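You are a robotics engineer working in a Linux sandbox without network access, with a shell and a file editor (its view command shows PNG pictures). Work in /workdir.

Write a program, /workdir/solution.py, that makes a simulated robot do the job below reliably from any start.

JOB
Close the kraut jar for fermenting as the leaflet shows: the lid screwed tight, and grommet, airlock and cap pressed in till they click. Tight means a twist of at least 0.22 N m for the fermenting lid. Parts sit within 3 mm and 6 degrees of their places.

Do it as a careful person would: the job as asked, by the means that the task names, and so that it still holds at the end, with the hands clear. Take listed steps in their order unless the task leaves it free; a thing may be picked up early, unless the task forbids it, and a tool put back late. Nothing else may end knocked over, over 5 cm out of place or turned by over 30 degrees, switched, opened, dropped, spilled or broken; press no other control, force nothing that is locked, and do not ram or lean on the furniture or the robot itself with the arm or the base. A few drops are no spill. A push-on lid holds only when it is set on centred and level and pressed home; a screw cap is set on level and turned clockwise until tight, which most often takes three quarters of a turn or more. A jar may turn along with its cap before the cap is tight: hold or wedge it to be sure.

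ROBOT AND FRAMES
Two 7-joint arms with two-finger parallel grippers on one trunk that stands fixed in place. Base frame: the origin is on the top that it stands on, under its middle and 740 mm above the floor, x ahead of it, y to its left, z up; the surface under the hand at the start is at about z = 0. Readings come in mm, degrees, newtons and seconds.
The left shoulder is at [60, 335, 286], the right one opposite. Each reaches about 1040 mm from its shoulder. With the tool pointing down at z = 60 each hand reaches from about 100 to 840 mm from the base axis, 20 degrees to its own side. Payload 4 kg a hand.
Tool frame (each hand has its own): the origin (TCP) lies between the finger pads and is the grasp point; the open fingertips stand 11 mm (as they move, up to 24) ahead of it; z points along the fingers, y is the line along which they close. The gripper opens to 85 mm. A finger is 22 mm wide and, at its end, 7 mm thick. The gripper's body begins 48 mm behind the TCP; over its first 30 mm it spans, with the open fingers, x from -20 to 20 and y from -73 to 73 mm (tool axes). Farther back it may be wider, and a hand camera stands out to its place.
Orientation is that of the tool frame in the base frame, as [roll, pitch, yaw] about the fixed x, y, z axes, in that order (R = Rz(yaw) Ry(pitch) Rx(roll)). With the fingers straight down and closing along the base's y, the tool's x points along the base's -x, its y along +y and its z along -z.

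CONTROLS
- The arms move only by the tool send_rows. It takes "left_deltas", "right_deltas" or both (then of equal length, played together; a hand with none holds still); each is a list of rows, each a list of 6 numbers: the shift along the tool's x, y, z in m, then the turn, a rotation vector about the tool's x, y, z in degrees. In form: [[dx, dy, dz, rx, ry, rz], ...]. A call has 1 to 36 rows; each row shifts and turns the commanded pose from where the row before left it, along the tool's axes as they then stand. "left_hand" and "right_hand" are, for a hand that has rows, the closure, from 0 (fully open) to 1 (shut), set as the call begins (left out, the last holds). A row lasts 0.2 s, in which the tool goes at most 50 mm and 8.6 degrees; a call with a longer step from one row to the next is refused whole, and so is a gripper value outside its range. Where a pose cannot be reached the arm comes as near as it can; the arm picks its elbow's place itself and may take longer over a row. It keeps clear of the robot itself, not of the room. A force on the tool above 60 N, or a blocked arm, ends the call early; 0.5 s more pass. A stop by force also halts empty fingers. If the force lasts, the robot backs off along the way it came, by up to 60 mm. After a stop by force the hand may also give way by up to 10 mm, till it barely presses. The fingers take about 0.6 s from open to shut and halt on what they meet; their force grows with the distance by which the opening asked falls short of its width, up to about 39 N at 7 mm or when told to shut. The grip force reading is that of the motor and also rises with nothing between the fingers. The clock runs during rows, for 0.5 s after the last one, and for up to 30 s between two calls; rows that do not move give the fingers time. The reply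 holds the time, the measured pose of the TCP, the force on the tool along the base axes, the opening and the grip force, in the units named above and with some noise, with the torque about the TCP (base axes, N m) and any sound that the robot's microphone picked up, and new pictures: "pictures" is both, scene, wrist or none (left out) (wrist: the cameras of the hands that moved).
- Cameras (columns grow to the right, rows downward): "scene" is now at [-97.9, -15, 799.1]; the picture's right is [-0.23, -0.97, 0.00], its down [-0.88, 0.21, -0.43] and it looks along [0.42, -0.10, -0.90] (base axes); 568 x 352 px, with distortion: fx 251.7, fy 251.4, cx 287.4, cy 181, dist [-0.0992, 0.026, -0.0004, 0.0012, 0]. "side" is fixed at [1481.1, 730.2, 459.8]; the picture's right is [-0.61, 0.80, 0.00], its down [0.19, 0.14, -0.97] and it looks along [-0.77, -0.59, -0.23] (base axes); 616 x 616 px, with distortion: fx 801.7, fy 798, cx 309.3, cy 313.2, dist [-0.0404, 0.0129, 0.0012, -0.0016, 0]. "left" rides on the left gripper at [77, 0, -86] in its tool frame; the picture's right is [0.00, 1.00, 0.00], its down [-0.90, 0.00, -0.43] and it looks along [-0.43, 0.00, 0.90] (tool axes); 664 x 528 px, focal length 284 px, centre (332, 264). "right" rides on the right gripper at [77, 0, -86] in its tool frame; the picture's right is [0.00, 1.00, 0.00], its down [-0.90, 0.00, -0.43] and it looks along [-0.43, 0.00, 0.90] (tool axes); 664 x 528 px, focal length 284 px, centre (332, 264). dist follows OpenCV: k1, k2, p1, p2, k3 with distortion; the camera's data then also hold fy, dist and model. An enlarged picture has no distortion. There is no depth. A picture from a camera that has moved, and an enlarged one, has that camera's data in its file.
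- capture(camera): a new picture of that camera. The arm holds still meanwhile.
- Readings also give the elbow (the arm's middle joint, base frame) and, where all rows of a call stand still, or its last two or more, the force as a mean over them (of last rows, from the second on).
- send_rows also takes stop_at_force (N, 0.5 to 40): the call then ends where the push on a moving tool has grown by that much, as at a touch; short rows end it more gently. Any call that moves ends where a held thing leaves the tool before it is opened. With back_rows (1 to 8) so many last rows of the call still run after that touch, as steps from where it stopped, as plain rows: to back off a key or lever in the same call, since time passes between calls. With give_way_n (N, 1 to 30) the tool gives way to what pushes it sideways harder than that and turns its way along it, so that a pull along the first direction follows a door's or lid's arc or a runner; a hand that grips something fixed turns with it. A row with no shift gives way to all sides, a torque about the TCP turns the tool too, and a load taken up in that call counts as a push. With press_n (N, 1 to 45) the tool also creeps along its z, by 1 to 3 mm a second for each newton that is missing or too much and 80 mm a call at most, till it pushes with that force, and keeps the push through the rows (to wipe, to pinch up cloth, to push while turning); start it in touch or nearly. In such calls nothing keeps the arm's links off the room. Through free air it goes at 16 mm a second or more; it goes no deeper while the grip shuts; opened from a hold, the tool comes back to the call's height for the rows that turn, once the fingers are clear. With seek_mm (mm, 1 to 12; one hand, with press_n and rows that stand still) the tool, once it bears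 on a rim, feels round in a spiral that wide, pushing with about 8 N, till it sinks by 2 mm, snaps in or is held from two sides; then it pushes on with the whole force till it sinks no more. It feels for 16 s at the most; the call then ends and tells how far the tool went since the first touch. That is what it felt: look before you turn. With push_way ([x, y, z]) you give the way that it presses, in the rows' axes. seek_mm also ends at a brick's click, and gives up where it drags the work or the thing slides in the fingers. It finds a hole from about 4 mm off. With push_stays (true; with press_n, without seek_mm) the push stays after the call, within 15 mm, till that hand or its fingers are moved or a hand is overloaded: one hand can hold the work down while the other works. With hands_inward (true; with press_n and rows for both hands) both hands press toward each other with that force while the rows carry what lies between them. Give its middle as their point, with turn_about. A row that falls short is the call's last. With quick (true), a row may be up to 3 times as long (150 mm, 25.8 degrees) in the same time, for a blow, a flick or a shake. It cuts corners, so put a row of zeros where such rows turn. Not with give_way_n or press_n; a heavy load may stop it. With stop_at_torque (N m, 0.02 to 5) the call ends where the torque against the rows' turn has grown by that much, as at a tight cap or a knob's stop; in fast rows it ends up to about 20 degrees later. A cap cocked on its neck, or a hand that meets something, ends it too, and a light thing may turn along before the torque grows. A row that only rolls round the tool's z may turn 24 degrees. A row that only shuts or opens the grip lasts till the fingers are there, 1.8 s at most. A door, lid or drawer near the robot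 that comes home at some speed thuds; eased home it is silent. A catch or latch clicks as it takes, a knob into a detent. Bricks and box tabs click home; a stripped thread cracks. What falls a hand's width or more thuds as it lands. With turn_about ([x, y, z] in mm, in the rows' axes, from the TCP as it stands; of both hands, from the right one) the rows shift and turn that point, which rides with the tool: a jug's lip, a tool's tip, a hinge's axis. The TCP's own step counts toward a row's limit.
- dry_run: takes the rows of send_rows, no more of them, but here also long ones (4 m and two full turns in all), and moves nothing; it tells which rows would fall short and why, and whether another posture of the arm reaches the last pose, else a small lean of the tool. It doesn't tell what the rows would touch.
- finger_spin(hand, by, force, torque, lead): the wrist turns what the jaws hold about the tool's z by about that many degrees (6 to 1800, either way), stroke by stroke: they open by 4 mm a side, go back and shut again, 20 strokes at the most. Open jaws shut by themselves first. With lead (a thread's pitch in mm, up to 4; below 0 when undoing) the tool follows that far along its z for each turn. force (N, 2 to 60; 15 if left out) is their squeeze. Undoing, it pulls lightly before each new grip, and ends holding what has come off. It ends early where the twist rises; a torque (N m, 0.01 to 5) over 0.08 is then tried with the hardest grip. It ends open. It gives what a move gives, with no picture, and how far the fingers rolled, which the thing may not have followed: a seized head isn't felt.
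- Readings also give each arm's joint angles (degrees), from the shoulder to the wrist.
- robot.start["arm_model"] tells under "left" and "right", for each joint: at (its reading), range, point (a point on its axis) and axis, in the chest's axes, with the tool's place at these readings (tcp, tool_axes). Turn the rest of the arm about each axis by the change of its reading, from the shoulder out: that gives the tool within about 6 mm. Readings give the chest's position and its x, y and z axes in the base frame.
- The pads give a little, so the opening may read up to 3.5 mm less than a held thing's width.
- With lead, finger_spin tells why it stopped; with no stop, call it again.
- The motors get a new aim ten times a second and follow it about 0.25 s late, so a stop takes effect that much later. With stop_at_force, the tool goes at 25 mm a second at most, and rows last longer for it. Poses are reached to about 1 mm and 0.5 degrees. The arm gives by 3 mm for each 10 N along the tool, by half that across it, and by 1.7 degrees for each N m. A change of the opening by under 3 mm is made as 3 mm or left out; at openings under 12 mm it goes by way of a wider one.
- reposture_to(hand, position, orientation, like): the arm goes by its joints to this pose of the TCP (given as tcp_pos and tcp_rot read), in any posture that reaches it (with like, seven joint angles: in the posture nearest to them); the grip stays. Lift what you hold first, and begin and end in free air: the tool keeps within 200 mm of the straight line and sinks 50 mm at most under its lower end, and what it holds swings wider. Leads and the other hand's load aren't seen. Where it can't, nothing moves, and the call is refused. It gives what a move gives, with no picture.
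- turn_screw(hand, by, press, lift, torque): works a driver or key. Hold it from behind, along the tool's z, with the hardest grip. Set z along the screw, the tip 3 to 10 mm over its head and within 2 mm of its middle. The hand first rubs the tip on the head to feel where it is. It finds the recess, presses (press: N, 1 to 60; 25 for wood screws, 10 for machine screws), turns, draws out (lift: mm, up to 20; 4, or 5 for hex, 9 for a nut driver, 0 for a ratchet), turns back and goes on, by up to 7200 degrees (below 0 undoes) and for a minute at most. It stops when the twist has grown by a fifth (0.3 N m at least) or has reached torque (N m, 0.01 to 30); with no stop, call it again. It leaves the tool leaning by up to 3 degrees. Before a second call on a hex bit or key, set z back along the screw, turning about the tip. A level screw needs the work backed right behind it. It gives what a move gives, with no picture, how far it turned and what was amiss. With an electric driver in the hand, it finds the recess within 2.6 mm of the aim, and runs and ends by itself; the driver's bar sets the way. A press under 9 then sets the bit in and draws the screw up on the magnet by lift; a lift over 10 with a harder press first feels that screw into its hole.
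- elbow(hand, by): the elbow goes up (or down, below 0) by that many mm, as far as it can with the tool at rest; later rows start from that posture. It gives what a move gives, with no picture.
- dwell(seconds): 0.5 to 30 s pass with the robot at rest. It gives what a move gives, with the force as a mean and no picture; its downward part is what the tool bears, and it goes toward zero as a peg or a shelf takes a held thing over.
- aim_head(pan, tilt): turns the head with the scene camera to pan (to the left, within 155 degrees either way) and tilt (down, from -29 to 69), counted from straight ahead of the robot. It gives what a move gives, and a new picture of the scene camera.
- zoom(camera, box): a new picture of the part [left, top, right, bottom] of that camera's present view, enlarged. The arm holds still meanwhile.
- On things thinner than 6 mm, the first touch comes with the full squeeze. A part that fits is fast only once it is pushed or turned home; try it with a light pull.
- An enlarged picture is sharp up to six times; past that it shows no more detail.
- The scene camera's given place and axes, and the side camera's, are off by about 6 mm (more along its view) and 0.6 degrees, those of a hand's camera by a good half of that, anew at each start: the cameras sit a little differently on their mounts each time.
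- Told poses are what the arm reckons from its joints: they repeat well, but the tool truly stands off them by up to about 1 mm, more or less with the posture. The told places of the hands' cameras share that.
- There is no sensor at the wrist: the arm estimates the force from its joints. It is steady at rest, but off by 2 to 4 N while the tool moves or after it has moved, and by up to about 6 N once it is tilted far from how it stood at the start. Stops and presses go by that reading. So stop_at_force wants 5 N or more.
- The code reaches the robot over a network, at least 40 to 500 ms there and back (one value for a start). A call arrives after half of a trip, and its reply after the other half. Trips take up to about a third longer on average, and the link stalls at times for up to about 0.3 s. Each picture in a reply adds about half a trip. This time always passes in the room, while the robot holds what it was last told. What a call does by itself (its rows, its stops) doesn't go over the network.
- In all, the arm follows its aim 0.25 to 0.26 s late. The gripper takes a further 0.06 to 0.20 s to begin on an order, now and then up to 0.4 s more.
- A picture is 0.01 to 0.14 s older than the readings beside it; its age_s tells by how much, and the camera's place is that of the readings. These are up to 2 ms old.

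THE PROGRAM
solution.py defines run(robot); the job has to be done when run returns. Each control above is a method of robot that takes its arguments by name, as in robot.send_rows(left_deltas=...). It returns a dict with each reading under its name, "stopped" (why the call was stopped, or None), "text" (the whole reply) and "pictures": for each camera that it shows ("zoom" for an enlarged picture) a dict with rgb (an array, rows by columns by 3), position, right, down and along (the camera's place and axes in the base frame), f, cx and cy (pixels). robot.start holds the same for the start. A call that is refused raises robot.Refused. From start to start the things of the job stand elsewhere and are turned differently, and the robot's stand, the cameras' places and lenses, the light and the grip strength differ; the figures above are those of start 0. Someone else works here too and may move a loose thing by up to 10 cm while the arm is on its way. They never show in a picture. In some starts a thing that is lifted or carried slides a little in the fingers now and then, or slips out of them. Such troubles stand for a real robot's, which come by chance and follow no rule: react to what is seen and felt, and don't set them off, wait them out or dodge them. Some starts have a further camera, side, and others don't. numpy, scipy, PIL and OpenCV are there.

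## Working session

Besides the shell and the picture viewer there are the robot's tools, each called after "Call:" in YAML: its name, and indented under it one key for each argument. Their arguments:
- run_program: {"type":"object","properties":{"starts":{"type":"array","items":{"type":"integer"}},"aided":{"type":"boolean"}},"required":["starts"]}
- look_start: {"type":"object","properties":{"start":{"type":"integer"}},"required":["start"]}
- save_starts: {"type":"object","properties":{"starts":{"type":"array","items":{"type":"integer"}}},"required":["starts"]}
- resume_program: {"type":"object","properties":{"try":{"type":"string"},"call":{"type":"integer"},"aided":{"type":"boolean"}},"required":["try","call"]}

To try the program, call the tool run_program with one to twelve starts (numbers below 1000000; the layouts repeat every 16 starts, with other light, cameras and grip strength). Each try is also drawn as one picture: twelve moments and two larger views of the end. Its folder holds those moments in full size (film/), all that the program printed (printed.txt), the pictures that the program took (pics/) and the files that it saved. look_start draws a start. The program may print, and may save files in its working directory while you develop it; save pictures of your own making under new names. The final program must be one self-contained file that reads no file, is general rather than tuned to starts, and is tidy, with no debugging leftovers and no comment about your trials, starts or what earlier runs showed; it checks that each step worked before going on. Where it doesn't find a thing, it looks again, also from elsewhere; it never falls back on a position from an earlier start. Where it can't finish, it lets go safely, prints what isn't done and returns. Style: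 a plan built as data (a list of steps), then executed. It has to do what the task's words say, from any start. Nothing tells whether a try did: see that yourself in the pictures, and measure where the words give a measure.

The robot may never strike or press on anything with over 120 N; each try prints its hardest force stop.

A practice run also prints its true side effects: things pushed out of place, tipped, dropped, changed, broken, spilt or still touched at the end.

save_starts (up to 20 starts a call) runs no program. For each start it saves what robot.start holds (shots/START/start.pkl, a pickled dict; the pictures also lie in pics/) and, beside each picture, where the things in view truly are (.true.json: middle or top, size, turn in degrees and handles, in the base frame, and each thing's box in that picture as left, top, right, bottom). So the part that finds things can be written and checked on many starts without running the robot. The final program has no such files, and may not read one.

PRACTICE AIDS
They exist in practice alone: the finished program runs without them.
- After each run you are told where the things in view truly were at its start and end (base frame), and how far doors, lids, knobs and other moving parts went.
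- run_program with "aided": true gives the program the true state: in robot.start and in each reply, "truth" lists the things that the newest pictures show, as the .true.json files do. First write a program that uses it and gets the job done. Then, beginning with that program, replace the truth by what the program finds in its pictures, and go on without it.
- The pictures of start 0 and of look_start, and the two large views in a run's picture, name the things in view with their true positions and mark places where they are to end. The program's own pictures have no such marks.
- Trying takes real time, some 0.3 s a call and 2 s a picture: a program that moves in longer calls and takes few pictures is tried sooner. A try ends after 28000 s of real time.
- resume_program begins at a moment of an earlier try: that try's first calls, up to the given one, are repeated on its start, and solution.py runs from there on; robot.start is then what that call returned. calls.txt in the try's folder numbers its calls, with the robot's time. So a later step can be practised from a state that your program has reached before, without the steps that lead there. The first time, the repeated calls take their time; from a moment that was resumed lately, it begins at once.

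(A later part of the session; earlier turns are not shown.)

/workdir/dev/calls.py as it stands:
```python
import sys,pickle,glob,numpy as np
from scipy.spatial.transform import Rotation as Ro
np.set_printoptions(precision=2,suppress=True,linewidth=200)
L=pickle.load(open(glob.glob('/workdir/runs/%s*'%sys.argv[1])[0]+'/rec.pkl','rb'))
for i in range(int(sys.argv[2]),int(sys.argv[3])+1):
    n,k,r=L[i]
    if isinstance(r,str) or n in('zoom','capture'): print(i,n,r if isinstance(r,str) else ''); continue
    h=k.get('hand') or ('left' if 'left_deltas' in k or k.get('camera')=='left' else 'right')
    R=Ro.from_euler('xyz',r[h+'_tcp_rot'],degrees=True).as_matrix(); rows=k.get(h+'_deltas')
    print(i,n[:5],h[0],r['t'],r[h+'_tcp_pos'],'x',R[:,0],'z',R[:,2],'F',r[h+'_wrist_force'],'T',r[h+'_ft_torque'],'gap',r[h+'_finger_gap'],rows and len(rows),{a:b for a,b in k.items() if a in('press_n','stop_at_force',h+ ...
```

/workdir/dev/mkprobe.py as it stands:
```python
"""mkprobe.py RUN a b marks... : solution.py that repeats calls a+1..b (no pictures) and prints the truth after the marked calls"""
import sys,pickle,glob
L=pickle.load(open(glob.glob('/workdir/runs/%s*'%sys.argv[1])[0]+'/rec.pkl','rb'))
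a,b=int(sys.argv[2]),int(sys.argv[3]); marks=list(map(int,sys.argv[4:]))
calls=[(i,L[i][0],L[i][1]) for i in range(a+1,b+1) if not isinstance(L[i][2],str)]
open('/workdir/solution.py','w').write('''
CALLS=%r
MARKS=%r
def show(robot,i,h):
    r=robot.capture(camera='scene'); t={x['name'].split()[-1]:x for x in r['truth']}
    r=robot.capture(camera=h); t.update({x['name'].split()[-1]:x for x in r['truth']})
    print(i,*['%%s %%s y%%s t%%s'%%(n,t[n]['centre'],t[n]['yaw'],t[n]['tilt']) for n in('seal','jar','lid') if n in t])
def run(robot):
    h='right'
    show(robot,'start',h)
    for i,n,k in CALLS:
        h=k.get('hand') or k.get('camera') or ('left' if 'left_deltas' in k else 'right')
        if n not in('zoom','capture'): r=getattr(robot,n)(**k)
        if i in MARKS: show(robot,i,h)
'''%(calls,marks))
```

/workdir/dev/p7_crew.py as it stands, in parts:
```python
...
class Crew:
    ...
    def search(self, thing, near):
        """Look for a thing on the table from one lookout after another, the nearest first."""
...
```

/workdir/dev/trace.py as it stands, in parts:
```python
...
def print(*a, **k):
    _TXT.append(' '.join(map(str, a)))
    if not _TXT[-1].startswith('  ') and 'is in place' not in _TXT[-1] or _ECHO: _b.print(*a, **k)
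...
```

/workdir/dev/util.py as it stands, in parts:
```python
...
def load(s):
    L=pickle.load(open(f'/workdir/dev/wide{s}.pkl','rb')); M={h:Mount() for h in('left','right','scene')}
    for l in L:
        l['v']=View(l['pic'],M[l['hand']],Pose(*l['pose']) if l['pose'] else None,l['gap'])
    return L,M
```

```bash
cd /workdir; python3 dev/calls.py 048_start136 150 166 | cut -c1-260; cat runs/052_start136/calls.txt | tail -70 | cut -c1-220 | head -45
```

```text
150 send_ l 340.9 [388.9, -59.2, 197.6] x [0.87 0.5  0.  ] z [ 0. -0. -1.] F [1.0, -0.1, -0.8] T [-0.13, 0.2, -0.11] gap 84.8 1 {'left_hand': 0.0}  
151 repos l 341.9 [388.8, -56.9, 195.3] x [0.87 0.5  0.  ] z [ 0. -0. -1.] F [1.2, -0.1, 0.0] T [-0.07, 0.24, -0.14] gap 84.8 None {}  
152 zoom 
153 repos l 347.6 [389.0, -57.1, 194.9] x [ 0.5  -0.86  0.  ] z [ 0.  0. -1.] F [1.2, -1.6, -0.5] T [0.07, 0.18, 0.0] gap 84.8 None {}  
154 zoom 
155 repos l 351.2 [388.3, -58.8, 187.2] x [ 0.97 -0.26  0.  ] z [ 0.  0. -1.] F [1.2, -0.1, -0.7] T [-0.15, 0.25, 0.07] gap 84.8 None {}  
156 send_ l 352.7 [388.4, -58.7, 187.4] x [ 0.97 -0.26  0.  ] z [ 0.  0. -1.] F [1.3, -0.2, -0.8] T [-0.15, 0.28, 0.08] gap 19.2 1 {'left_hand': 0.7665045435431381}  
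157 send_ l 355.2 [388.7, -58.9, 142.4] x [ 0.97 -0.26 -0.  ] z [-0.  0. -1.] F [0.8, -1.3, 0.6] T [0.19, 0.2, 0.03] gap 19.2 9 {'stop_at_force': 8}  
158 send_ l 356.3 [388.8, -59.1, 142.7] x [ 0.97 -0.26  0.  ] z [ 0.  0. -1.] F [0.7, -1.4, 0.7] T [0.21, 0.16, 0.02] gap 12.0 1 {'left_hand': 0.8823529411764706}  
159 send_ l 357.4 [388.8, -59.1, 142.6] x [ 0.97 -0.26  0.  ] z [ 0.  0. -1.] F [0.6, -1.2, 0.9] T [0.19, 0.15, 0.02] gap 19.6 1 {'left_hand': 0.7665045435431381}  
160 send_ l 358.5 [389.1, -58.1, 188.2] x [ 0.97 -0.26  0.  ] z [ 0.  0. -1.] F [0.3, -0.7, 0.5] T [0.11, 0.07, -0.14] gap 19.6 2 {}  
161 send_ l 360.8 [389.2, -58.1, 187.7] x [ 0.97 -0.26  0.  ] z [ 0.  0. -1.] F [0.4, -0.8, 0.7] T [0.13, 0.08, -0.14] gap 85.2 1 {'left_hand': 0.0}  
162 repos l 362.6 [389.1, -58.6, 194.9] x [ 0.86 -0.5  -0.  ] z [ 0.  0. -1.] F [1.2, -0.7, 0.2] T [-0.03, 0.11, -0.19] gap 85.2 None {}  
163 zoom 
164 repos l 368.5 [388.4, -58.5, 194.9] x [-0.5  -0.87 -0.  ] z [ 0.  0. -1.] F [0.6, -0.7, 0.8] T [0.08, 0.12, 0.01] gap 85.2 None {}  
165 zoom 
166 send_ r 370.4 [301.2, -286.5, 400.5] x [0.98 0.18 0.  ] z [ 0.  0. -1.] F [-0.5, -0.2, 0.4] T [0.09, -0.04, 0.11] gap 64.0 1 {'right_hand': 0.24705882352941178}  
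134 315.0 s reposture_to
135 316.1 s send_rows
136 318.2 s send_rows
137 320.6 s send_rows
138 322.3 s send_rows
139 324.0 s send_rows
140 325.7 s send_rows
141 325.9 s capture
142 326.2 s capture
143 328.0 s send_rows
144 329.7 s send_rows
145 329.9 s capture
146 330.2 s capture
147 331.3 s send_rows
148 332.2 s send_rows
149 332.4 s capture
150 332.7 s capture
151 334.1 s send_rows
152 335.8 s reposture_to
153 341.2 s reposture_to
154 341.4 s capture
155 341.7 s capture
156 342.7 s send_rows
157 343.6 s reposture_to
158 349.0 s reposture_to
159 352.1 s reposture_to
160 353.4 s send_rows
161 355.9 s send_rows
162 357.7 s send_rows
163 357.9 s capture
164 358.2 s capture
165 359.6 s send_rows
166 360.7 s send_rows
167 362.4 s send_rows
168 364.2 s reposture_to
169 369.7 s reposture_to
170 369.9 s capture
171 370.2 s capture
172 371.6 s send_rows
173 376.0 s reposture_to
174 378.6 s reposture_to
175 381.4 s reposture_to
176 382.3 s send_rows
177 386.4 s send_rows
178 388.6 s send_rows
```

View /workdir/runs/052_start136/film.png

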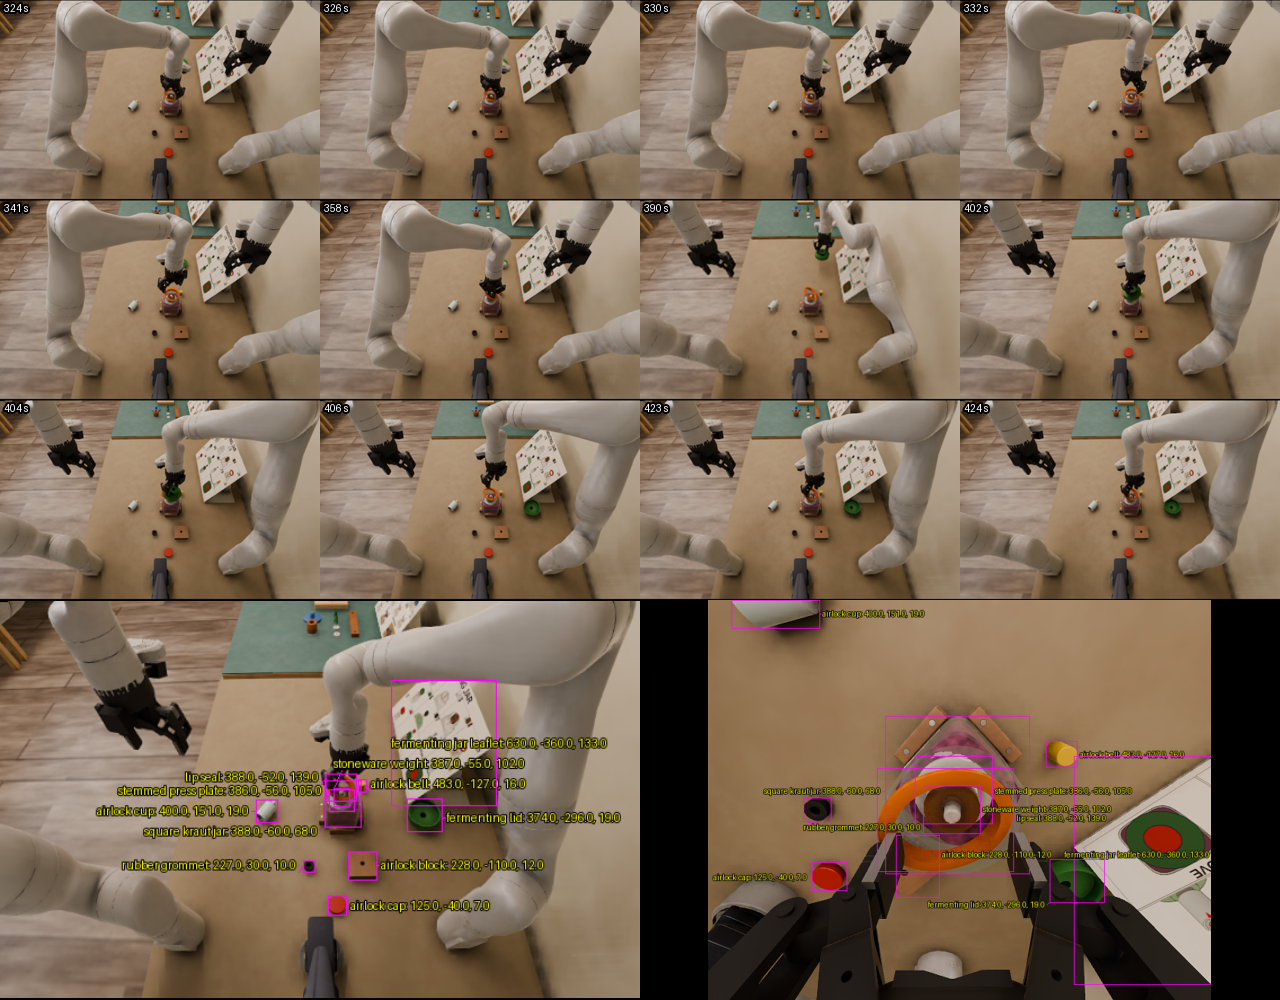

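```bash
cd /workdir; ls runs/052_start136/pics runs/052_start136/film; python3 - <<'E'
import cv2,glob,numpy as np
fs=sorted(glob.glob('/workdir/runs/052_start136/pics/*_left.png'))
print(fs)
ims=[cv2.resize(cv2.imread(f),None,fx=.8,fy=.8) for f in fs[-6:]]
while len(ims)<6: ims.append(ims[0]*0)
cv2.imwrite('/tmp/m.png',np.vstack([np.hstack(ims[:3]),np.hstack(ims[3:])]))
E
```

```text
runs/052_start136/film:
00_324s.png
01_326s.png
02_330s.png
03_332s.png
04_341s.png
05_358s.png
06_390s.png
07_402s.png
08_404s.png
09_406s.png
10_423s.png
11_424s.png

runs/052_start136/pics:
173_scene.json
173_scene.png
174_right.json
174_right.png
177_scene.json
177_scene.png
178_left.json
178_left.png
181_scene.json
181_scene.png
182_left.json
182_left.png
186_scene.json
186_scene.png
187_left.json
187_left.png
195_scene.json
195_scene.png
196_left.json
196_left.png
202_scene.json
202_scene.png
203_left.json
203_left.png
221_scene.json
221_scene.png
222_right.json
222_right.png
224_scene.json
224_scene.png
225_right.json
225_right.png
227_scene.json
227_scene.png
228_right.json
228_right.png
235_scene.json
235_scene.png
236_right.json
236_right.png
['/workdir/runs/052_start136/pics/178_left.png', '/workdir/runs/052_start136/pics/182_left.png', '/workdir/runs/052_start136/pics/187_left.png', '/workdir/runs/052_start136/pics/196_left.png', '/workdir/runs/052_start136/pics/203_left.png']
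```

View /tmp/m.png

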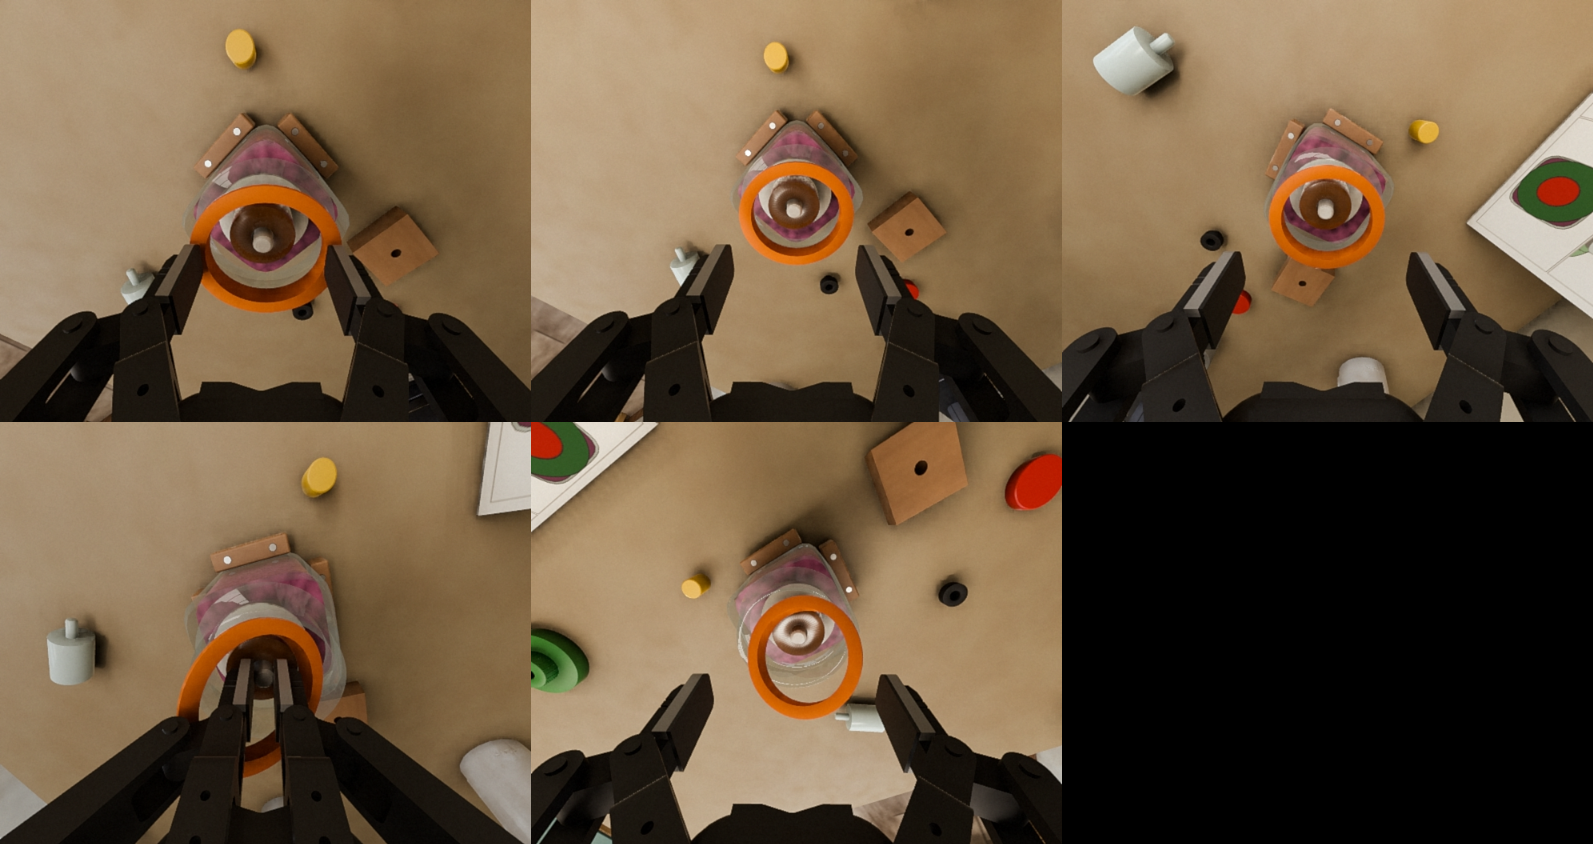

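```bash
cd /workdir; python3 - <<'E'
s=open('dev/mkprobe.py').read()
s=s.replace("        if n not in('zoom','capture'): r=getattr(robot,n)(**k)\n","        if n not in('zoom','capture'):\n            r=getattr(robot,n)(**k); print('   ',i,n,r[h+'_tcp_pos'],r[h+'_wrist_force'],r[h+'_finger_gap'],r[h+'_grip_force'],r.get('heard') or '',r['stopped'] or '')\n")
open('dev/mkprobe.py','w').write(s)
E
python3 dev/mkprobe.py 048_start136 149 158 158; tail -12 solution.py | cut -c1-200; python3 - <<'E'
s=open('/workdir/solution.py').read()
s=s.replace("    show(robot,'start',h)\n","")
open('/workdir/solution.py','w').write(s)
E
```

```text
def show(robot,i,h):
    r=robot.capture(camera='scene'); t={x['name'].split()[-1]:x for x in r['truth']}
    r=robot.capture(camera=h); t.update({x['name'].split()[-1]:x for x in r['truth']})
    print(i,*['%s %s y%s t%s'%(n,t[n]['centre'],t[n]['yaw'],t[n]['tilt']) for n in('seal','jar','lid') if n in t])
def run(robot):
    h='right'
    show(robot,'start',h)
    for i,n,k in CALLS:
        h=k.get('hand') or k.get('camera') or ('left' if 'left_deltas' in k else 'right')
        if n not in('zoom','capture'):
            r=getattr(robot,n)(**k); print('   ',i,n,r[h+'_tcp_pos'],r[h+'_wrist_force'],r[h+'_finger_gap'],r[h+'_grip_force'],r.get('heard') or '',r['stopped'] or '')
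        if i in MARKS: show(robot,i,h)
```

Call:
resume_program:
  try: "052_start136"
  call: 155
  aided: true

```text
start 136: the program ran to its end; ended at 358 s after 9 calls; force stops 0; side effects: kraut plate is still touched; kraut seal is still touched; kraut plate does not stay where it was left; kraut weight does not stay where it was left; picture: runs/053_start136/film.png
truly, at the start (base frame, mm): stemmed press plate middle [463.0, 46.0, 20.0], turned -153.0 degrees; stoneware weight middle [512.0, -49.0, 13.0], turned 139.0 degrees; lip seal middle [656.0, 103.0, 6.0], turned -82.0 degrees; airlock bell middle [483.0, -127.0, 16.0], turned -52.0 degrees; fermenting lid middle [738.0, -147.0, 19.0], turned 36.0 degrees; rubber grommet middle [227.0, 30.0, 10.0], turned -104.0 degrees; airlock cup middle [400.0, 151.0, 19.0], turned -99.0 degrees; airlock cap middle [125.0, -40.0, 7.0], turned 16.0 degrees; square kraut jar middle [388.0, -60.0, 68.0], turned 180.0 degrees; fermenting jar leaflet middle [630.0, -360.0, 133.0], turned 179.0 degrees; airlock block middle [228.0, -110.0, 12.0], turned 180.0 degrees
truly, at the end (base frame, mm): stemmed press plate middle [388.0, -59.0, 105.0], turned -154.0 degrees; stoneware weight middle [389.0, -58.0, 102.0], turned 119.0 degrees; lip seal middle [388.0, -60.0, 132.0], turned -97.0 degrees; airlock bell middle [483.0, -127.0, 16.0], turned -52.0 degrees; fermenting lid middle [738.0, -147.0, 19.0], turned 36.0 degrees; rubber grommet middle [227.0, 30.0, 10.0], turned -104.0 degrees; airlock cup middle [400.0, 151.0, 19.0], turned -99.0 degrees; airlock cap middle [125.0, -40.0, 7.0], turned 16.0 degrees; square kraut jar middle [388.0, -60.0, 68.0], turned -180.0 degrees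; airlock block middle [228.0, -110.0, 12.0], turned 180.0 degrees; fermenting jar leaflet middle [630.0, -360.0, 133.0], turned 179.0 degrees
    150 send_rows [388.7, -58.9, 197.2] [1.1, -0.9, 0.3] 84.8 0.1  
    151 reposture_to [388.6, -57.9, 195.3] [1.0, -0.9, 0.4] 84.8 0.0  
    153 reposture_to [389.2, -57.6, 194.8] [-0.1, -0.5, -0.3] 84.8 0.1  
    155 reposture_to [389.0, -58.4, 187.2] [0.8, -1.2, 0.0] 84.8 0.0  
    156 send_rows [389.0, -58.4, 187.3] [0.9, -0.9, 0.0] 19.2 0.0  
    157 send_rows [389.0, -58.6, 142.0] [0.1, -1.2, 0.2] 19.2 0.0  
    158 send_rows [388.6, -58.7, 142.4] [0.1, -1.6, 0.2] 12.0 17.4  
158 seal [388.0, -60.0, 132.0] y-97.0 t0 jar [388.0, -60.0, 68.0] y-180.0 t0 lid [738.0, -147.0, 19.0] y36.0 t0
```

```bash
cd /workdir; cat runs/053_start136/calls.txt | tail -10; cat > solution.py <<'E'
def show(robot,i,h):
    r=robot.capture(camera=h); t={x['name'].split()[-1]:x for x in r['truth']}
    print(i,*['%s %s y%s t%s'%(n,t[n]['centre'],t[n]['yaw'],t[n]['tilt']) for n in('seal','jar','plate') if n in t])
def run(robot):
    print('\n'.join(l for l in robot.start['text'].split('\n') if not l.startswith('right')))
    show(robot,'start','left')
E
```

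```text
155 341.7 s capture
156 342.7 s send_rows
157 343.6 s reposture_to
158 349.0 s reposture_to
159 352.1 s reposture_to
160 353.4 s send_rows
161 355.9 s send_rows
162 357.2 s send_rows
163 357.4 s capture
164 357.7 s capture
```

Call:
resume_program:
  try: "052_start136"
  call: 162
  aided: true

```text
start 136: the program ran to its end; ended at 358 s after 1 calls; force stops 1, the hardest at 102 N; side effects: kraut plate is still touched; picture: runs/054_start136/film.png
truly, at the start (base frame, mm): stemmed press plate middle [463.0, 46.0, 20.0], turned -153.0 degrees; stoneware weight middle [512.0, -49.0, 13.0], turned 139.0 degrees; lip seal middle [656.0, 103.0, 6.0], turned -82.0 degrees; airlock bell middle [483.0, -127.0, 16.0], turned -52.0 degrees; fermenting lid middle [738.0, -147.0, 19.0], turned 36.0 degrees; rubber grommet middle [227.0, 30.0, 10.0], turned -104.0 degrees; airlock cup middle [400.0, 151.0, 19.0], turned -99.0 degrees; airlock cap middle [125.0, -40.0, 7.0], turned 16.0 degrees; square kraut jar middle [388.0, -60.0, 68.0], turned 180.0 degrees; fermenting jar leaflet middle [630.0, -360.0, 133.0], turned 179.0 degrees; airlock block middle [228.0, -110.0, 12.0], turned 180.0 degrees
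truly, at the end (base frame, mm): stemmed press plate middle [388.0, -57.0, 111.0], turned -157.0 degrees; stoneware weight middle [387.0, -56.0, 108.0], turned 115.0 degrees; lip seal middle [388.0, -55.0, 140.0], turned -95.0 degrees; airlock bell middle [483.0, -127.0, 16.0], turned -52.0 degrees; fermenting lid middle [738.0, -147.0, 19.0], turned 36.0 degrees; rubber grommet middle [227.0, 30.0, 10.0], turned -104.0 degrees; airlock cup middle [400.0, 151.0, 19.0], turned -99.0 degrees; airlock cap middle [125.0, -40.0, 7.0], turned 16.0 degrees; square kraut jar middle [389.0, -61.0, 68.0], turned -180.0 degrees; airlock block middle [228.0, -110.0, 12.0], turned 180.0 degrees; fermenting jar leaflet middle [630.0, -360.0, 133.0], turned 179.0 degrees
t: 357.7
left_tcp_pos: [388.8, -60.2, 151.2]
left_tcp_rot: [-178.2, 0.2, -15.0]
left_wrist_force: [1.6, -2.6, 0.7]
left_mean force: [-0.09, -1.41, 2.36]
left_ft_torque: [-0.01, 0.17, -0.11]
left_finger_gap: 12.0
left_grip_force: 18.2
left_joint angles: [51.1, 36.2, 0.8, 85.4, 1.0, 59.5, -35.9]
left_elbow: [219.9, 139.8, 625.1]
left joints allow a turn about the tool's z of: [260.0, -190.0]
chest position: [-0.1, -0.0, 286.0]
chest axes: [[1.0, 0.0, 0.0001], [0.0, 1.0, 0.0], [-0.0001, 0.0, 1.0]]
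head pan, tilt: [0.0, 57.9]
stops so far: 1, the hardest at 102 N
stopped in row 1 (left hand): the force on the tool passed its limit at 102 N (the readings are from after the stop); the commanded pose is now the measured one
start seal [388.0, -56.0, 139.0] y-95.0 t35 jar [389.0, -61.0, 68.0] y-180.0 t0 plate [387.0, -58.0, 110.0] y-157.0 t5
```

Call:
resume_program:
  try: "048_start136"
  call: 165
  aided: true

```text
start 136: the program ran to its end; ended at 369 s after 1 calls; force stops 0; side effects: none; picture: runs/055_start136/film.png
truly, at the start (base frame, mm): stemmed press plate middle [463.0, 46.0, 20.0], turned -153.0 degrees; stoneware weight middle [512.0, -49.0, 13.0], turned 139.0 degrees; lip seal middle [656.0, 103.0, 6.0], turned -82.0 degrees; airlock bell middle [483.0, -127.0, 16.0], turned -52.0 degrees; fermenting lid middle [738.0, -147.0, 19.0], turned 36.0 degrees; rubber grommet middle [227.0, 30.0, 10.0], turned -104.0 degrees; airlock cup middle [400.0, 151.0, 19.0], turned -99.0 degrees; airlock cap middle [125.0, -40.0, 7.0], turned 16.0 degrees; square kraut jar middle [388.0, -60.0, 68.0], turned 180.0 degrees; fermenting jar leaflet middle [630.0, -360.0, 133.0], turned 179.0 degrees; airlock block middle [228.0, -110.0, 12.0], turned 180.0 degrees
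truly, at the end (base frame, mm): stemmed press plate middle [388.0, -59.0, 105.0], turned -154.0 degrees; stoneware weight middle [388.0, -58.0, 102.0], turned 119.0 degrees; lip seal middle [388.0, -60.0, 133.0], turned -97.0 degrees; airlock bell middle [483.0, -127.0, 16.0], turned -52.0 degrees; fermenting lid middle [738.0, -147.0, 19.0], turned 36.0 degrees; rubber grommet middle [227.0, 30.0, 10.0], turned -104.0 degrees; airlock cup middle [400.0, 151.0, 19.0], turned -99.0 degrees; airlock cap middle [125.0, -40.0, 7.0], turned 16.0 degrees; square kraut jar middle [388.0, -60.0, 68.0], turned 180.0 degrees; airlock block middle [228.0, -110.0, 12.0], turned 180.0 degrees; fermenting jar leaflet middle [630.0, -360.0, 133.0], turned 179.0 degrees
3.18 times; it has an f, cx and cy of its own
start seal [388.0, -60.0, 133.0] y-97.0 t1 jar [388.0, -60.0, 68.0] y180.0 t0 plate [388.0, -59.0, 105.0] y-154.0 t0
```

```bash
cd /workdir; cat dev/p2b_parts.py; sed -n 1,133p dev/p2_shapes.py | grep -n -A28 "def tip_reach\|def hand_cloud" | head -80; python3 - <<'E'
import pickle,glob,re
import numpy as np
for d in sorted(glob.glob('/workdir/runs/04[478]_start*')):
    L=pickle.load(open(d+'/rec.pkl','rb'))
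    T=open(d+'/trace.txt').read()
    m=re.search(r'#(\d+) t\d+ grip seal',T); s=int(m.group(1))
    cs=[]
    for i,(n,k,r) in enumerate(L):
        for h in('left','right'):
            if abs(k.get(h+'_hand',0)-(1-10/85))<1e-6 and isinstance(r,dict): cs.append(('S' if i>s else '-')+'%.0f/%.0f'%(L[i-1][2][h+'_finger_gap'],r[h+'_grip_force']))
    pl=re.findall(r'#(\d+) t\d+ inspect plate .* from jar \[(.*)\]',T)
    print(d[-12:],cs,[('S' if int(a)>s else '')+'%.1f'%np.hypot(*map(float,b.split())) for a,b in pl])
E
```

```text
# ----------------------------------------------------------------------------- the things of the job

@dataclass(frozen=True)
class Grip:
    """Where the fingers take a part: the height on its axis, the width there and how far the tips reach past.
    A ring is taken by its wall, beside the axis, and rubber squashes between the pads."""

    level: float
    width: float
    bite: float
    beside: float = 0.0
    squashes: float = 0.0


@dataclass(frozen=True, eq=False)
class Thing:
    """A thing's look: colour holds ranges of hue, saturation and brightness; tilts are the ways it can rest."""

    name: str
    shape: Shape
    colour: tuple
    tilts: tuple = (0,)
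    grip: Grip = None
    dark_hole: bool = False

    @property
    def loose(self):
        return self.grip is not None


SOFT = "soft"
WHITE = ((-60, 300), (0, 0.22), (0.85, 3))
JAR = Thing("jar", Prism(square(44, 20.5), 85, [ring(37, 135), ring(41, 135), ring(37, 106)], foot=False),
            ((-55, 4), (0.2, 0.9), (0.3, 1.6)))
LEAFLET = Thing("leaflet", Board(420, 151, 265), WHITE)
BLOCK = Thing("block", Prism(square(35), 24, [ring(5.75, 24)]), ((20, 32), (0.5, 0.7), (0.6, 1.25)), dark_hole=True)
PLATE = Thing("plate", Round((0, 0), (33, 0), (33, 4), (6, 4, SOFT), (6, 38.5), (4.5, 40), (0, 40)),
              WHITE, (0, 128), Grip(28, 12, 10))
WEIGHT = Thing("weight", Round((7, 0), (21, 0), (21, 26), (7, 26)),
               ((14, 31), (0.56, 0.95), (0.4, 1.2)), (0, 90), Grip(20, 42, 6), dark_hole=True)
SEAL = Thing("seal", Round((32.5, 0), (35.5, 0), (35.5, 9.5, SOFT), (41, 9.5), (41, 11.5), (32.5, 11.5)),
             ((16, 34), (0.66, 1), (1.0, 3)), (0, 180), Grip(9, 10.8, 6, beside=35.6))
LID = Thing("lid", Round((42, 0), (47, 0), (47, 20), (23, 20), (23, 38), (10.2, 38), (8.9, 36.5), (8.9, 17), (42, 17)),
            ((75, 140), (0.25, 1), (0.2, 1.5)), (0, 180), Grip(30, 46, 7.5))
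GROMMET = Thing("grommet", Round((5, 0), (7, 0), (8, 1), (8, 10, SOFT), (14, 10), (14, 20), (6.9, 20), (5.3, 18.5, SOFT)),
                ((-60, 300), (0, 1), (0, 0.48)), (0, 90, 180), Grip(15, 28, 3.5, squashes=10))
CUP = Thing("cup", Round((0, 0), (3.8, 0), (5, 1.2), (5, 20), (19, 20), (19, 69.2), (18.2, 70, SOFT), (16.8, 70, SOFT),
                         (16, 69.2), (16, 23), (5, 23), (5, 62), (3.5, 63.5, SOFT), (0, 63.5)),
            ((-60, 300), (0, 0.26), (0.6, 3)), (90, 180), Grip(47, 38, 12))
BELL = Thing("bell", Round((8.5, 0), (10.9, 0), (10.9, 30.7), (9.7, 32), (0, 32), (0, 29), (8.5, 29)),
             ((35, 56), (0.52, 1), (0.7, 3)), (0, 90, 180), Grip(26, 22, 6))
CAP = Thing("cap", Round((19.5, 0), (23, 0), (23, 11.7), (21.8, 13), (0, 13), (0, 10), (19.5, 10)),
            ((-12, 17), (0.62, 1), (0.5, 3)), (0, 180), Grip(7, 46, 5))
ON_TABLE = (LID, SEAL, CAP, BELL, PLATE, CUP, GROMMET, BLOCK, WEIGHT)
044_start104 [] ['0.5', '0.5', 'S1.1']
044_start115 [] ['0.9', '0.8', 'S0.8']
044_start116 ['-35/18'] ['0.9', '8.7', '1.2', 'S1.2']
044_start117 ['-34/20'] ['0.3', '8.2', '0.7', 'S0.6']
044_start118 ['-35/18', 'S19/18'] ['0.9', '9.0', '1.3', 'S1.2', 'S0.1']
044_start119 [] ['0.7', '0.6', 'S0.8']
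044_start120 ['-22/18', 'S19/17'] ['0.4', '2.4', '1.1', 'S1.3', 'S1.1']
/044_start98 [] ['0.6', '0.5', 'S0.5']
047_start121 [] ['0.6', '0.5', 'S0.6']
047_start122 [] ['0.1', '0.6', 'S0.6']
047_start123 [] ['0.4', '0.5', 'S0.2']
047_start124 ['-22/18', '-20/19', 'S20/18'] ['1.3', '2.7', '1.6', '1.7', 'S1.6', 'S1.3']
047_start125 ['-35/23', '-20/19', 'S20/21'] ['0.2', '8.9', '1.6', '1.5', 'S1.3', 'S0.7']
047_start126 ['-34/18'] ['0.6', '8.3', '0.3', 'S0.4']
047_start127 [] ['0.9', '0.9', 'S0.8']
047_start128 ['-36/19'] ['1.1', '9.7', '0.8', 'S0.9']
047_start129 [] ['0.5', '0.5', 'S0.2']
/047_start98 ['-28/19'] ['0.9', '5.1', '0.9', 'S1.1']
048_start130 [] ['0.4', '0.6', 'S0.2']
048_start131 ['-34/19'] ['0.4', '8.6', '0.7', 'S0.6']
048_start132 [] ['0.6', '0.9', 'S1.2']
048_start133 [] ['0.4', '0.6', 'S0.3']
048_start134 ['-21/21'] ['0.3', '2.0', '1.0', 'S0.9']
048_start135 ['-32/20', 'S20/22'] ['0.3', '7.3', '1.0', 'S1.4', 'S0.8']
048_start136 ['-26/18', 'S19/18'] ['0.8', '4.6', '1.4', 'S1.4', 'S0.9']
048_start137 [] ['0.7', '0.3', 'S0.4']
048_start138 ['-30/18', 'S20/17'] ['0.4', '6.7', '1.1', 'S1.6', 'S0.4']
048_start139 ['-21/20', 'S20/20'] ['0.2', '2.3', '0.8', 'S1.5', 'S0.9']
048_start140 ['-22/20'] ['1.0', '2.6', '1.1', 'S1.0']
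048_start141 ['-26/19'] ['0.7', '4.6', '0.3', 'S0.4']
```

```bash
cd /workdir; python3 dev/mkprobe.py 048_start136 149 157; python3 - <<'E'
s=open('/workdir/solution.py').read()
s=s.replace("    show(robot,'start',h)\n","")
s+='''
    r=robot.send_rows(left_deltas=[[0,0,-0.0022,0,0,0]]); print(r['left_tcp_pos'])
    r=robot.send_rows(left_deltas=[[0]*6], left_hand=1-10/85); print(r['left_tcp_pos'], r['left_finger_gap'], r['stopped'])
    r=robot.zoom(camera='left', box=[232,200,432,400])
'''
open('/workdir/solution.py','w').write(s)
E
for d in runs/03[567]_start* ; do echo -n "$d "; python3 - $d <<'E'
import sys,re,numpy as np
T=open(sys.argv[1]+'/trace.txt').read()
m=re.search(r'#(\d+) t\d+ grip seal',T); s=int(m.group(1)) if m else 1e9
pl=re.findall(r'#(\d+) t\d+ inspect plate .* from jar \[(.*)\]',T)
print([('S' if int(a)>s else '')+'%.1f'%np.hypot(*map(float,b.split())) for a,b in pl])
E
done
```

```text
runs/035_start100 []
runs/035_start101 ['0.6', '0.8', 'S1.0']
runs/035_start105 ['0.3', '4.3', '0.6', 'S0.3']
runs/035_start107 ['0.2', '0.2', 'S0.6']
runs/035_start108 ['0.2', '0.3', 'S0.3']
runs/035_start109 ['0.4', '4.3', '0.4', 'S0.4']
runs/035_start110 ['0.4', '3.3', '0.6', 'S0.8']
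runs/035_start111 ['0.4', '0.6', 'S0.5']
runs/036_start100 ['0.5', '4.5', '1.5', '1.8', 'S1.6', 'S0.2']
runs/036_start102 ['0.7', '0.8', 'S0.9']
runs/036_start105 ['0.5', '0.5', 'S0.3']
runs/036_start110 ['0.3', '0.8', 'S0.7']
runs/036_start96 ['0.4', '4.3', '0.3', 'S0.5']
runs/036_start97 ['0.2', '0.2', 'S0.4']
runs/036_start98 ['0.3', '4.2', '0.4', 'S0.1']
runs/036_start99 ['1.1', '2.0', '1.0', 'S1.0']
runs/037_start103 ['0.6', '0.6', 'S0.7']
runs/037_start104 ['0.1', '0.4', 'S0.3']
runs/037_start106 ['0.1', '0.5', 'S0.1']
runs/037_start112 ['0.3', '0.4', 'S0.1']
runs/037_start113 ['0.2', '3.1', '0.6', 'S0.4']
runs/037_start114 ['0.3', '0.5', 'S0.3']
runs/037_start115 ['0.8', '1.6', '0.5', 'S0.6']
runs/037_start116 []
runs/037_start98 ['0.2', '0.4', 'S0.4']
runs/037_start99 ['0.5', '3.8', '1.4', 'S0.9']
```

Call:
resume_program:
  try: "052_start136"
  call: 155
  aided: true

```text
start 136: the program ran to its end; ended at 358 s after 9 calls; force stops 0; side effects: kraut plate is still touched; picture: runs/056_start136/film.png
truly, at the start (base frame, mm): stemmed press plate middle [463.0, 46.0, 20.0], turned -153.0 degrees; stoneware weight middle [512.0, -49.0, 13.0], turned 139.0 degrees; lip seal middle [656.0, 103.0, 6.0], turned -82.0 degrees; airlock bell middle [483.0, -127.0, 16.0], turned -52.0 degrees; fermenting lid middle [738.0, -147.0, 19.0], turned 36.0 degrees; rubber grommet middle [227.0, 30.0, 10.0], turned -104.0 degrees; airlock cup middle [400.0, 151.0, 19.0], turned -99.0 degrees; airlock cap middle [125.0, -40.0, 7.0], turned 16.0 degrees; square kraut jar middle [388.0, -60.0, 68.0], turned 180.0 degrees; fermenting jar leaflet middle [630.0, -360.0, 133.0], turned 179.0 degrees; airlock block middle [228.0, -110.0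, 12.0], turned 180.0 degrees
truly, at the end (base frame, mm): stemmed press plate middle [388.0, -59.0, 105.0], turned -154.0 degrees; stoneware weight middle [388.0, -58.0, 102.0], turned 119.0 degrees; lip seal middle [388.0, -60.0, 132.0], turned -97.0 degrees; airlock bell middle [483.0, -127.0, 16.0], turned -52.0 degrees; fermenting lid middle [738.0, -147.0, 19.0], turned 36.0 degrees; rubber grommet middle [227.0, 30.0, 10.0], turned -104.0 degrees; airlock cup middle [400.0, 151.0, 19.0], turned -99.0 degrees; airlock cap middle [125.0, -40.0, 7.0], turned 16.0 degrees; square kraut jar middle [388.0, -60.0, 68.0], turned 180.0 degrees; airlock block middle [228.0, -110.0, 12.0], turned 180.0 degrees; fermenting jar leaflet middle [630.0, -360.0, 133.0], turned 179.0 degrees
    150 send_rows [388.8, -59.0, 197.4] [1.1, -0.9, 0.3] 84.8 0.0  
    151 reposture_to [388.4, -57.9, 195.5] [1.0, -0.9, 0.4] 84.8 0.0  
    153 reposture_to [389.2, -57.5, 195.1] [-0.1, -0.5, -0.3] 84.8 0.0  
    155 reposture_to [388.8, -58.5, 187.2] [0.8, -1.2, 0.0] 84.8 0.0  
    156 send_rows [388.8, -58.5, 187.3] [0.9, -0.9, 0.0] 19.2 0.1  
    157 send_rows [388.9, -58.4, 142.3] [0.1, -1.2, 0.2] 19.2 0.1  
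[388.6, -58.7, 145.0]
[388.7, -58.8, 144.9] 12.0 None
```

```bash
cd /workdir; cat > solution.py <<'E'
def show(robot, label, r=None):
    c = robot.capture(camera='right')
    t = {x['name'].split()[-1]: x for x in c['truth']}
    print(label, *['%s %s y%s t%s' % (n, t[n]['centre'], t[n]['yaw'], t[n]['tilt']) for n in ('jar', 'seal', 'lid', 'plate') if n in t])
    if r: print('   ', r['stopped'], r.get('fingers rolled'), r.get('heard'), r['right_tcp_pos'], r['right_finger_gap'], r['t'])
def run(robot):
    for i, tq in enumerate((0.6, 0.6, 0.75, 0.75)):
        r = robot.finger_spin(hand='right', by=720, force=30, torque=tq, lead=4)
        show(robot, 'spin %.2f' % tq, r)
E
```

```text
(no output)
```

Call:
resume_program:
  try: "048_start136"
  call: 196
  aided: true

```text
start 136: the program ran to its end; ended at 523 s after 8 calls; force stops 0; side effects: none; picture: runs/057_start136/film.png
truly, at the start (base frame, mm): stemmed press plate middle [463.0, 46.0, 20.0], turned -153.0 degrees; stoneware weight middle [512.0, -49.0, 13.0], turned 139.0 degrees; lip seal middle [656.0, 103.0, 6.0], turned -82.0 degrees; airlock bell middle [483.0, -127.0, 16.0], turned -52.0 degrees; fermenting lid middle [738.0, -147.0, 19.0], turned 36.0 degrees; rubber grommet middle [227.0, 30.0, 10.0], turned -104.0 degrees; airlock cup middle [400.0, 151.0, 19.0], turned -99.0 degrees; airlock cap middle [125.0, -40.0, 7.0], turned 16.0 degrees; square kraut jar middle [388.0, -60.0, 68.0], turned 180.0 degrees; fermenting jar leaflet middle [630.0, -360.0, 133.0], turned 179.0 degrees; airlock block middle [228.0, -110.0, 12.0], turned 180.0 degrees
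truly, at the end (base frame, mm): stemmed press plate middle [388.0, -59.0, 105.0], turned -152.0 degrees; stoneware weight middle [388.0, -58.0, 102.0], turned 121.0 degrees; airlock bell middle [483.0, -127.0, 16.0], turned -52.0 degrees; fermenting lid middle [388.0, -60.0, 141.0], turned -114.0 degrees; rubber grommet middle [227.0, 30.0, 10.0], turned -104.0 degrees; airlock cup middle [400.0, 151.0, 19.0], turned -99.0 degrees; airlock cap middle [125.0, -40.0, 7.0], turned 16.0 degrees; square kraut jar middle [388.0, -60.0, 68.0], turned -178.0 degrees; airlock block middle [228.0, -110.0, 12.0], turned 180.0 degrees; fermenting jar leaflet middle [630.0, -360.0, 133.0], turned 179.0 degrees
spin 0.60 jar [388.0, -60.0, 68.0] y178.0 t0 lid [388.0, -60.0, 143.0] y54.0 t0 plate [388.0, -59.0, 105.0] y-156.0 t0
    the twist at the wrist rose to the torque asked for 8.0 None [388.8, -58.2, 169.8] 68.8 468.6
spin 0.60 jar [388.0, -60.0, 68.0] y179.0 t0 lid [388.0, -60.0, 141.0] y-117.0 t0 plate [388.0, -59.0, 105.0] y-155.0 t0
    the twist at the wrist rose to the torque asked for 156.0 None [387.9, -58.5, 168.3] 67.6 497.1
spin 0.75 jar [388.0, -60.0, 68.0] y-178.0 t0 lid [388.0, -60.0, 141.0] y-114.0 t0 plate [388.0, -59.0, 105.0] y-152.0 t0
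    the twist at the wrist rose to the torque asked for 1.0 None [388.0, -58.3, 167.8] 68.4 509.9
spin 0.75 jar [388.0, -60.0, 68.0] y-178.0 t0 lid [388.0, -60.0, 141.0] y-114.0 t0 plate [388.0, -59.0, 105.0] y-152.0 t0
    the twist at the wrist rose to the torque asked for 11.0 None [388.2, -57.8, 167.8] 68.4 523.0
```

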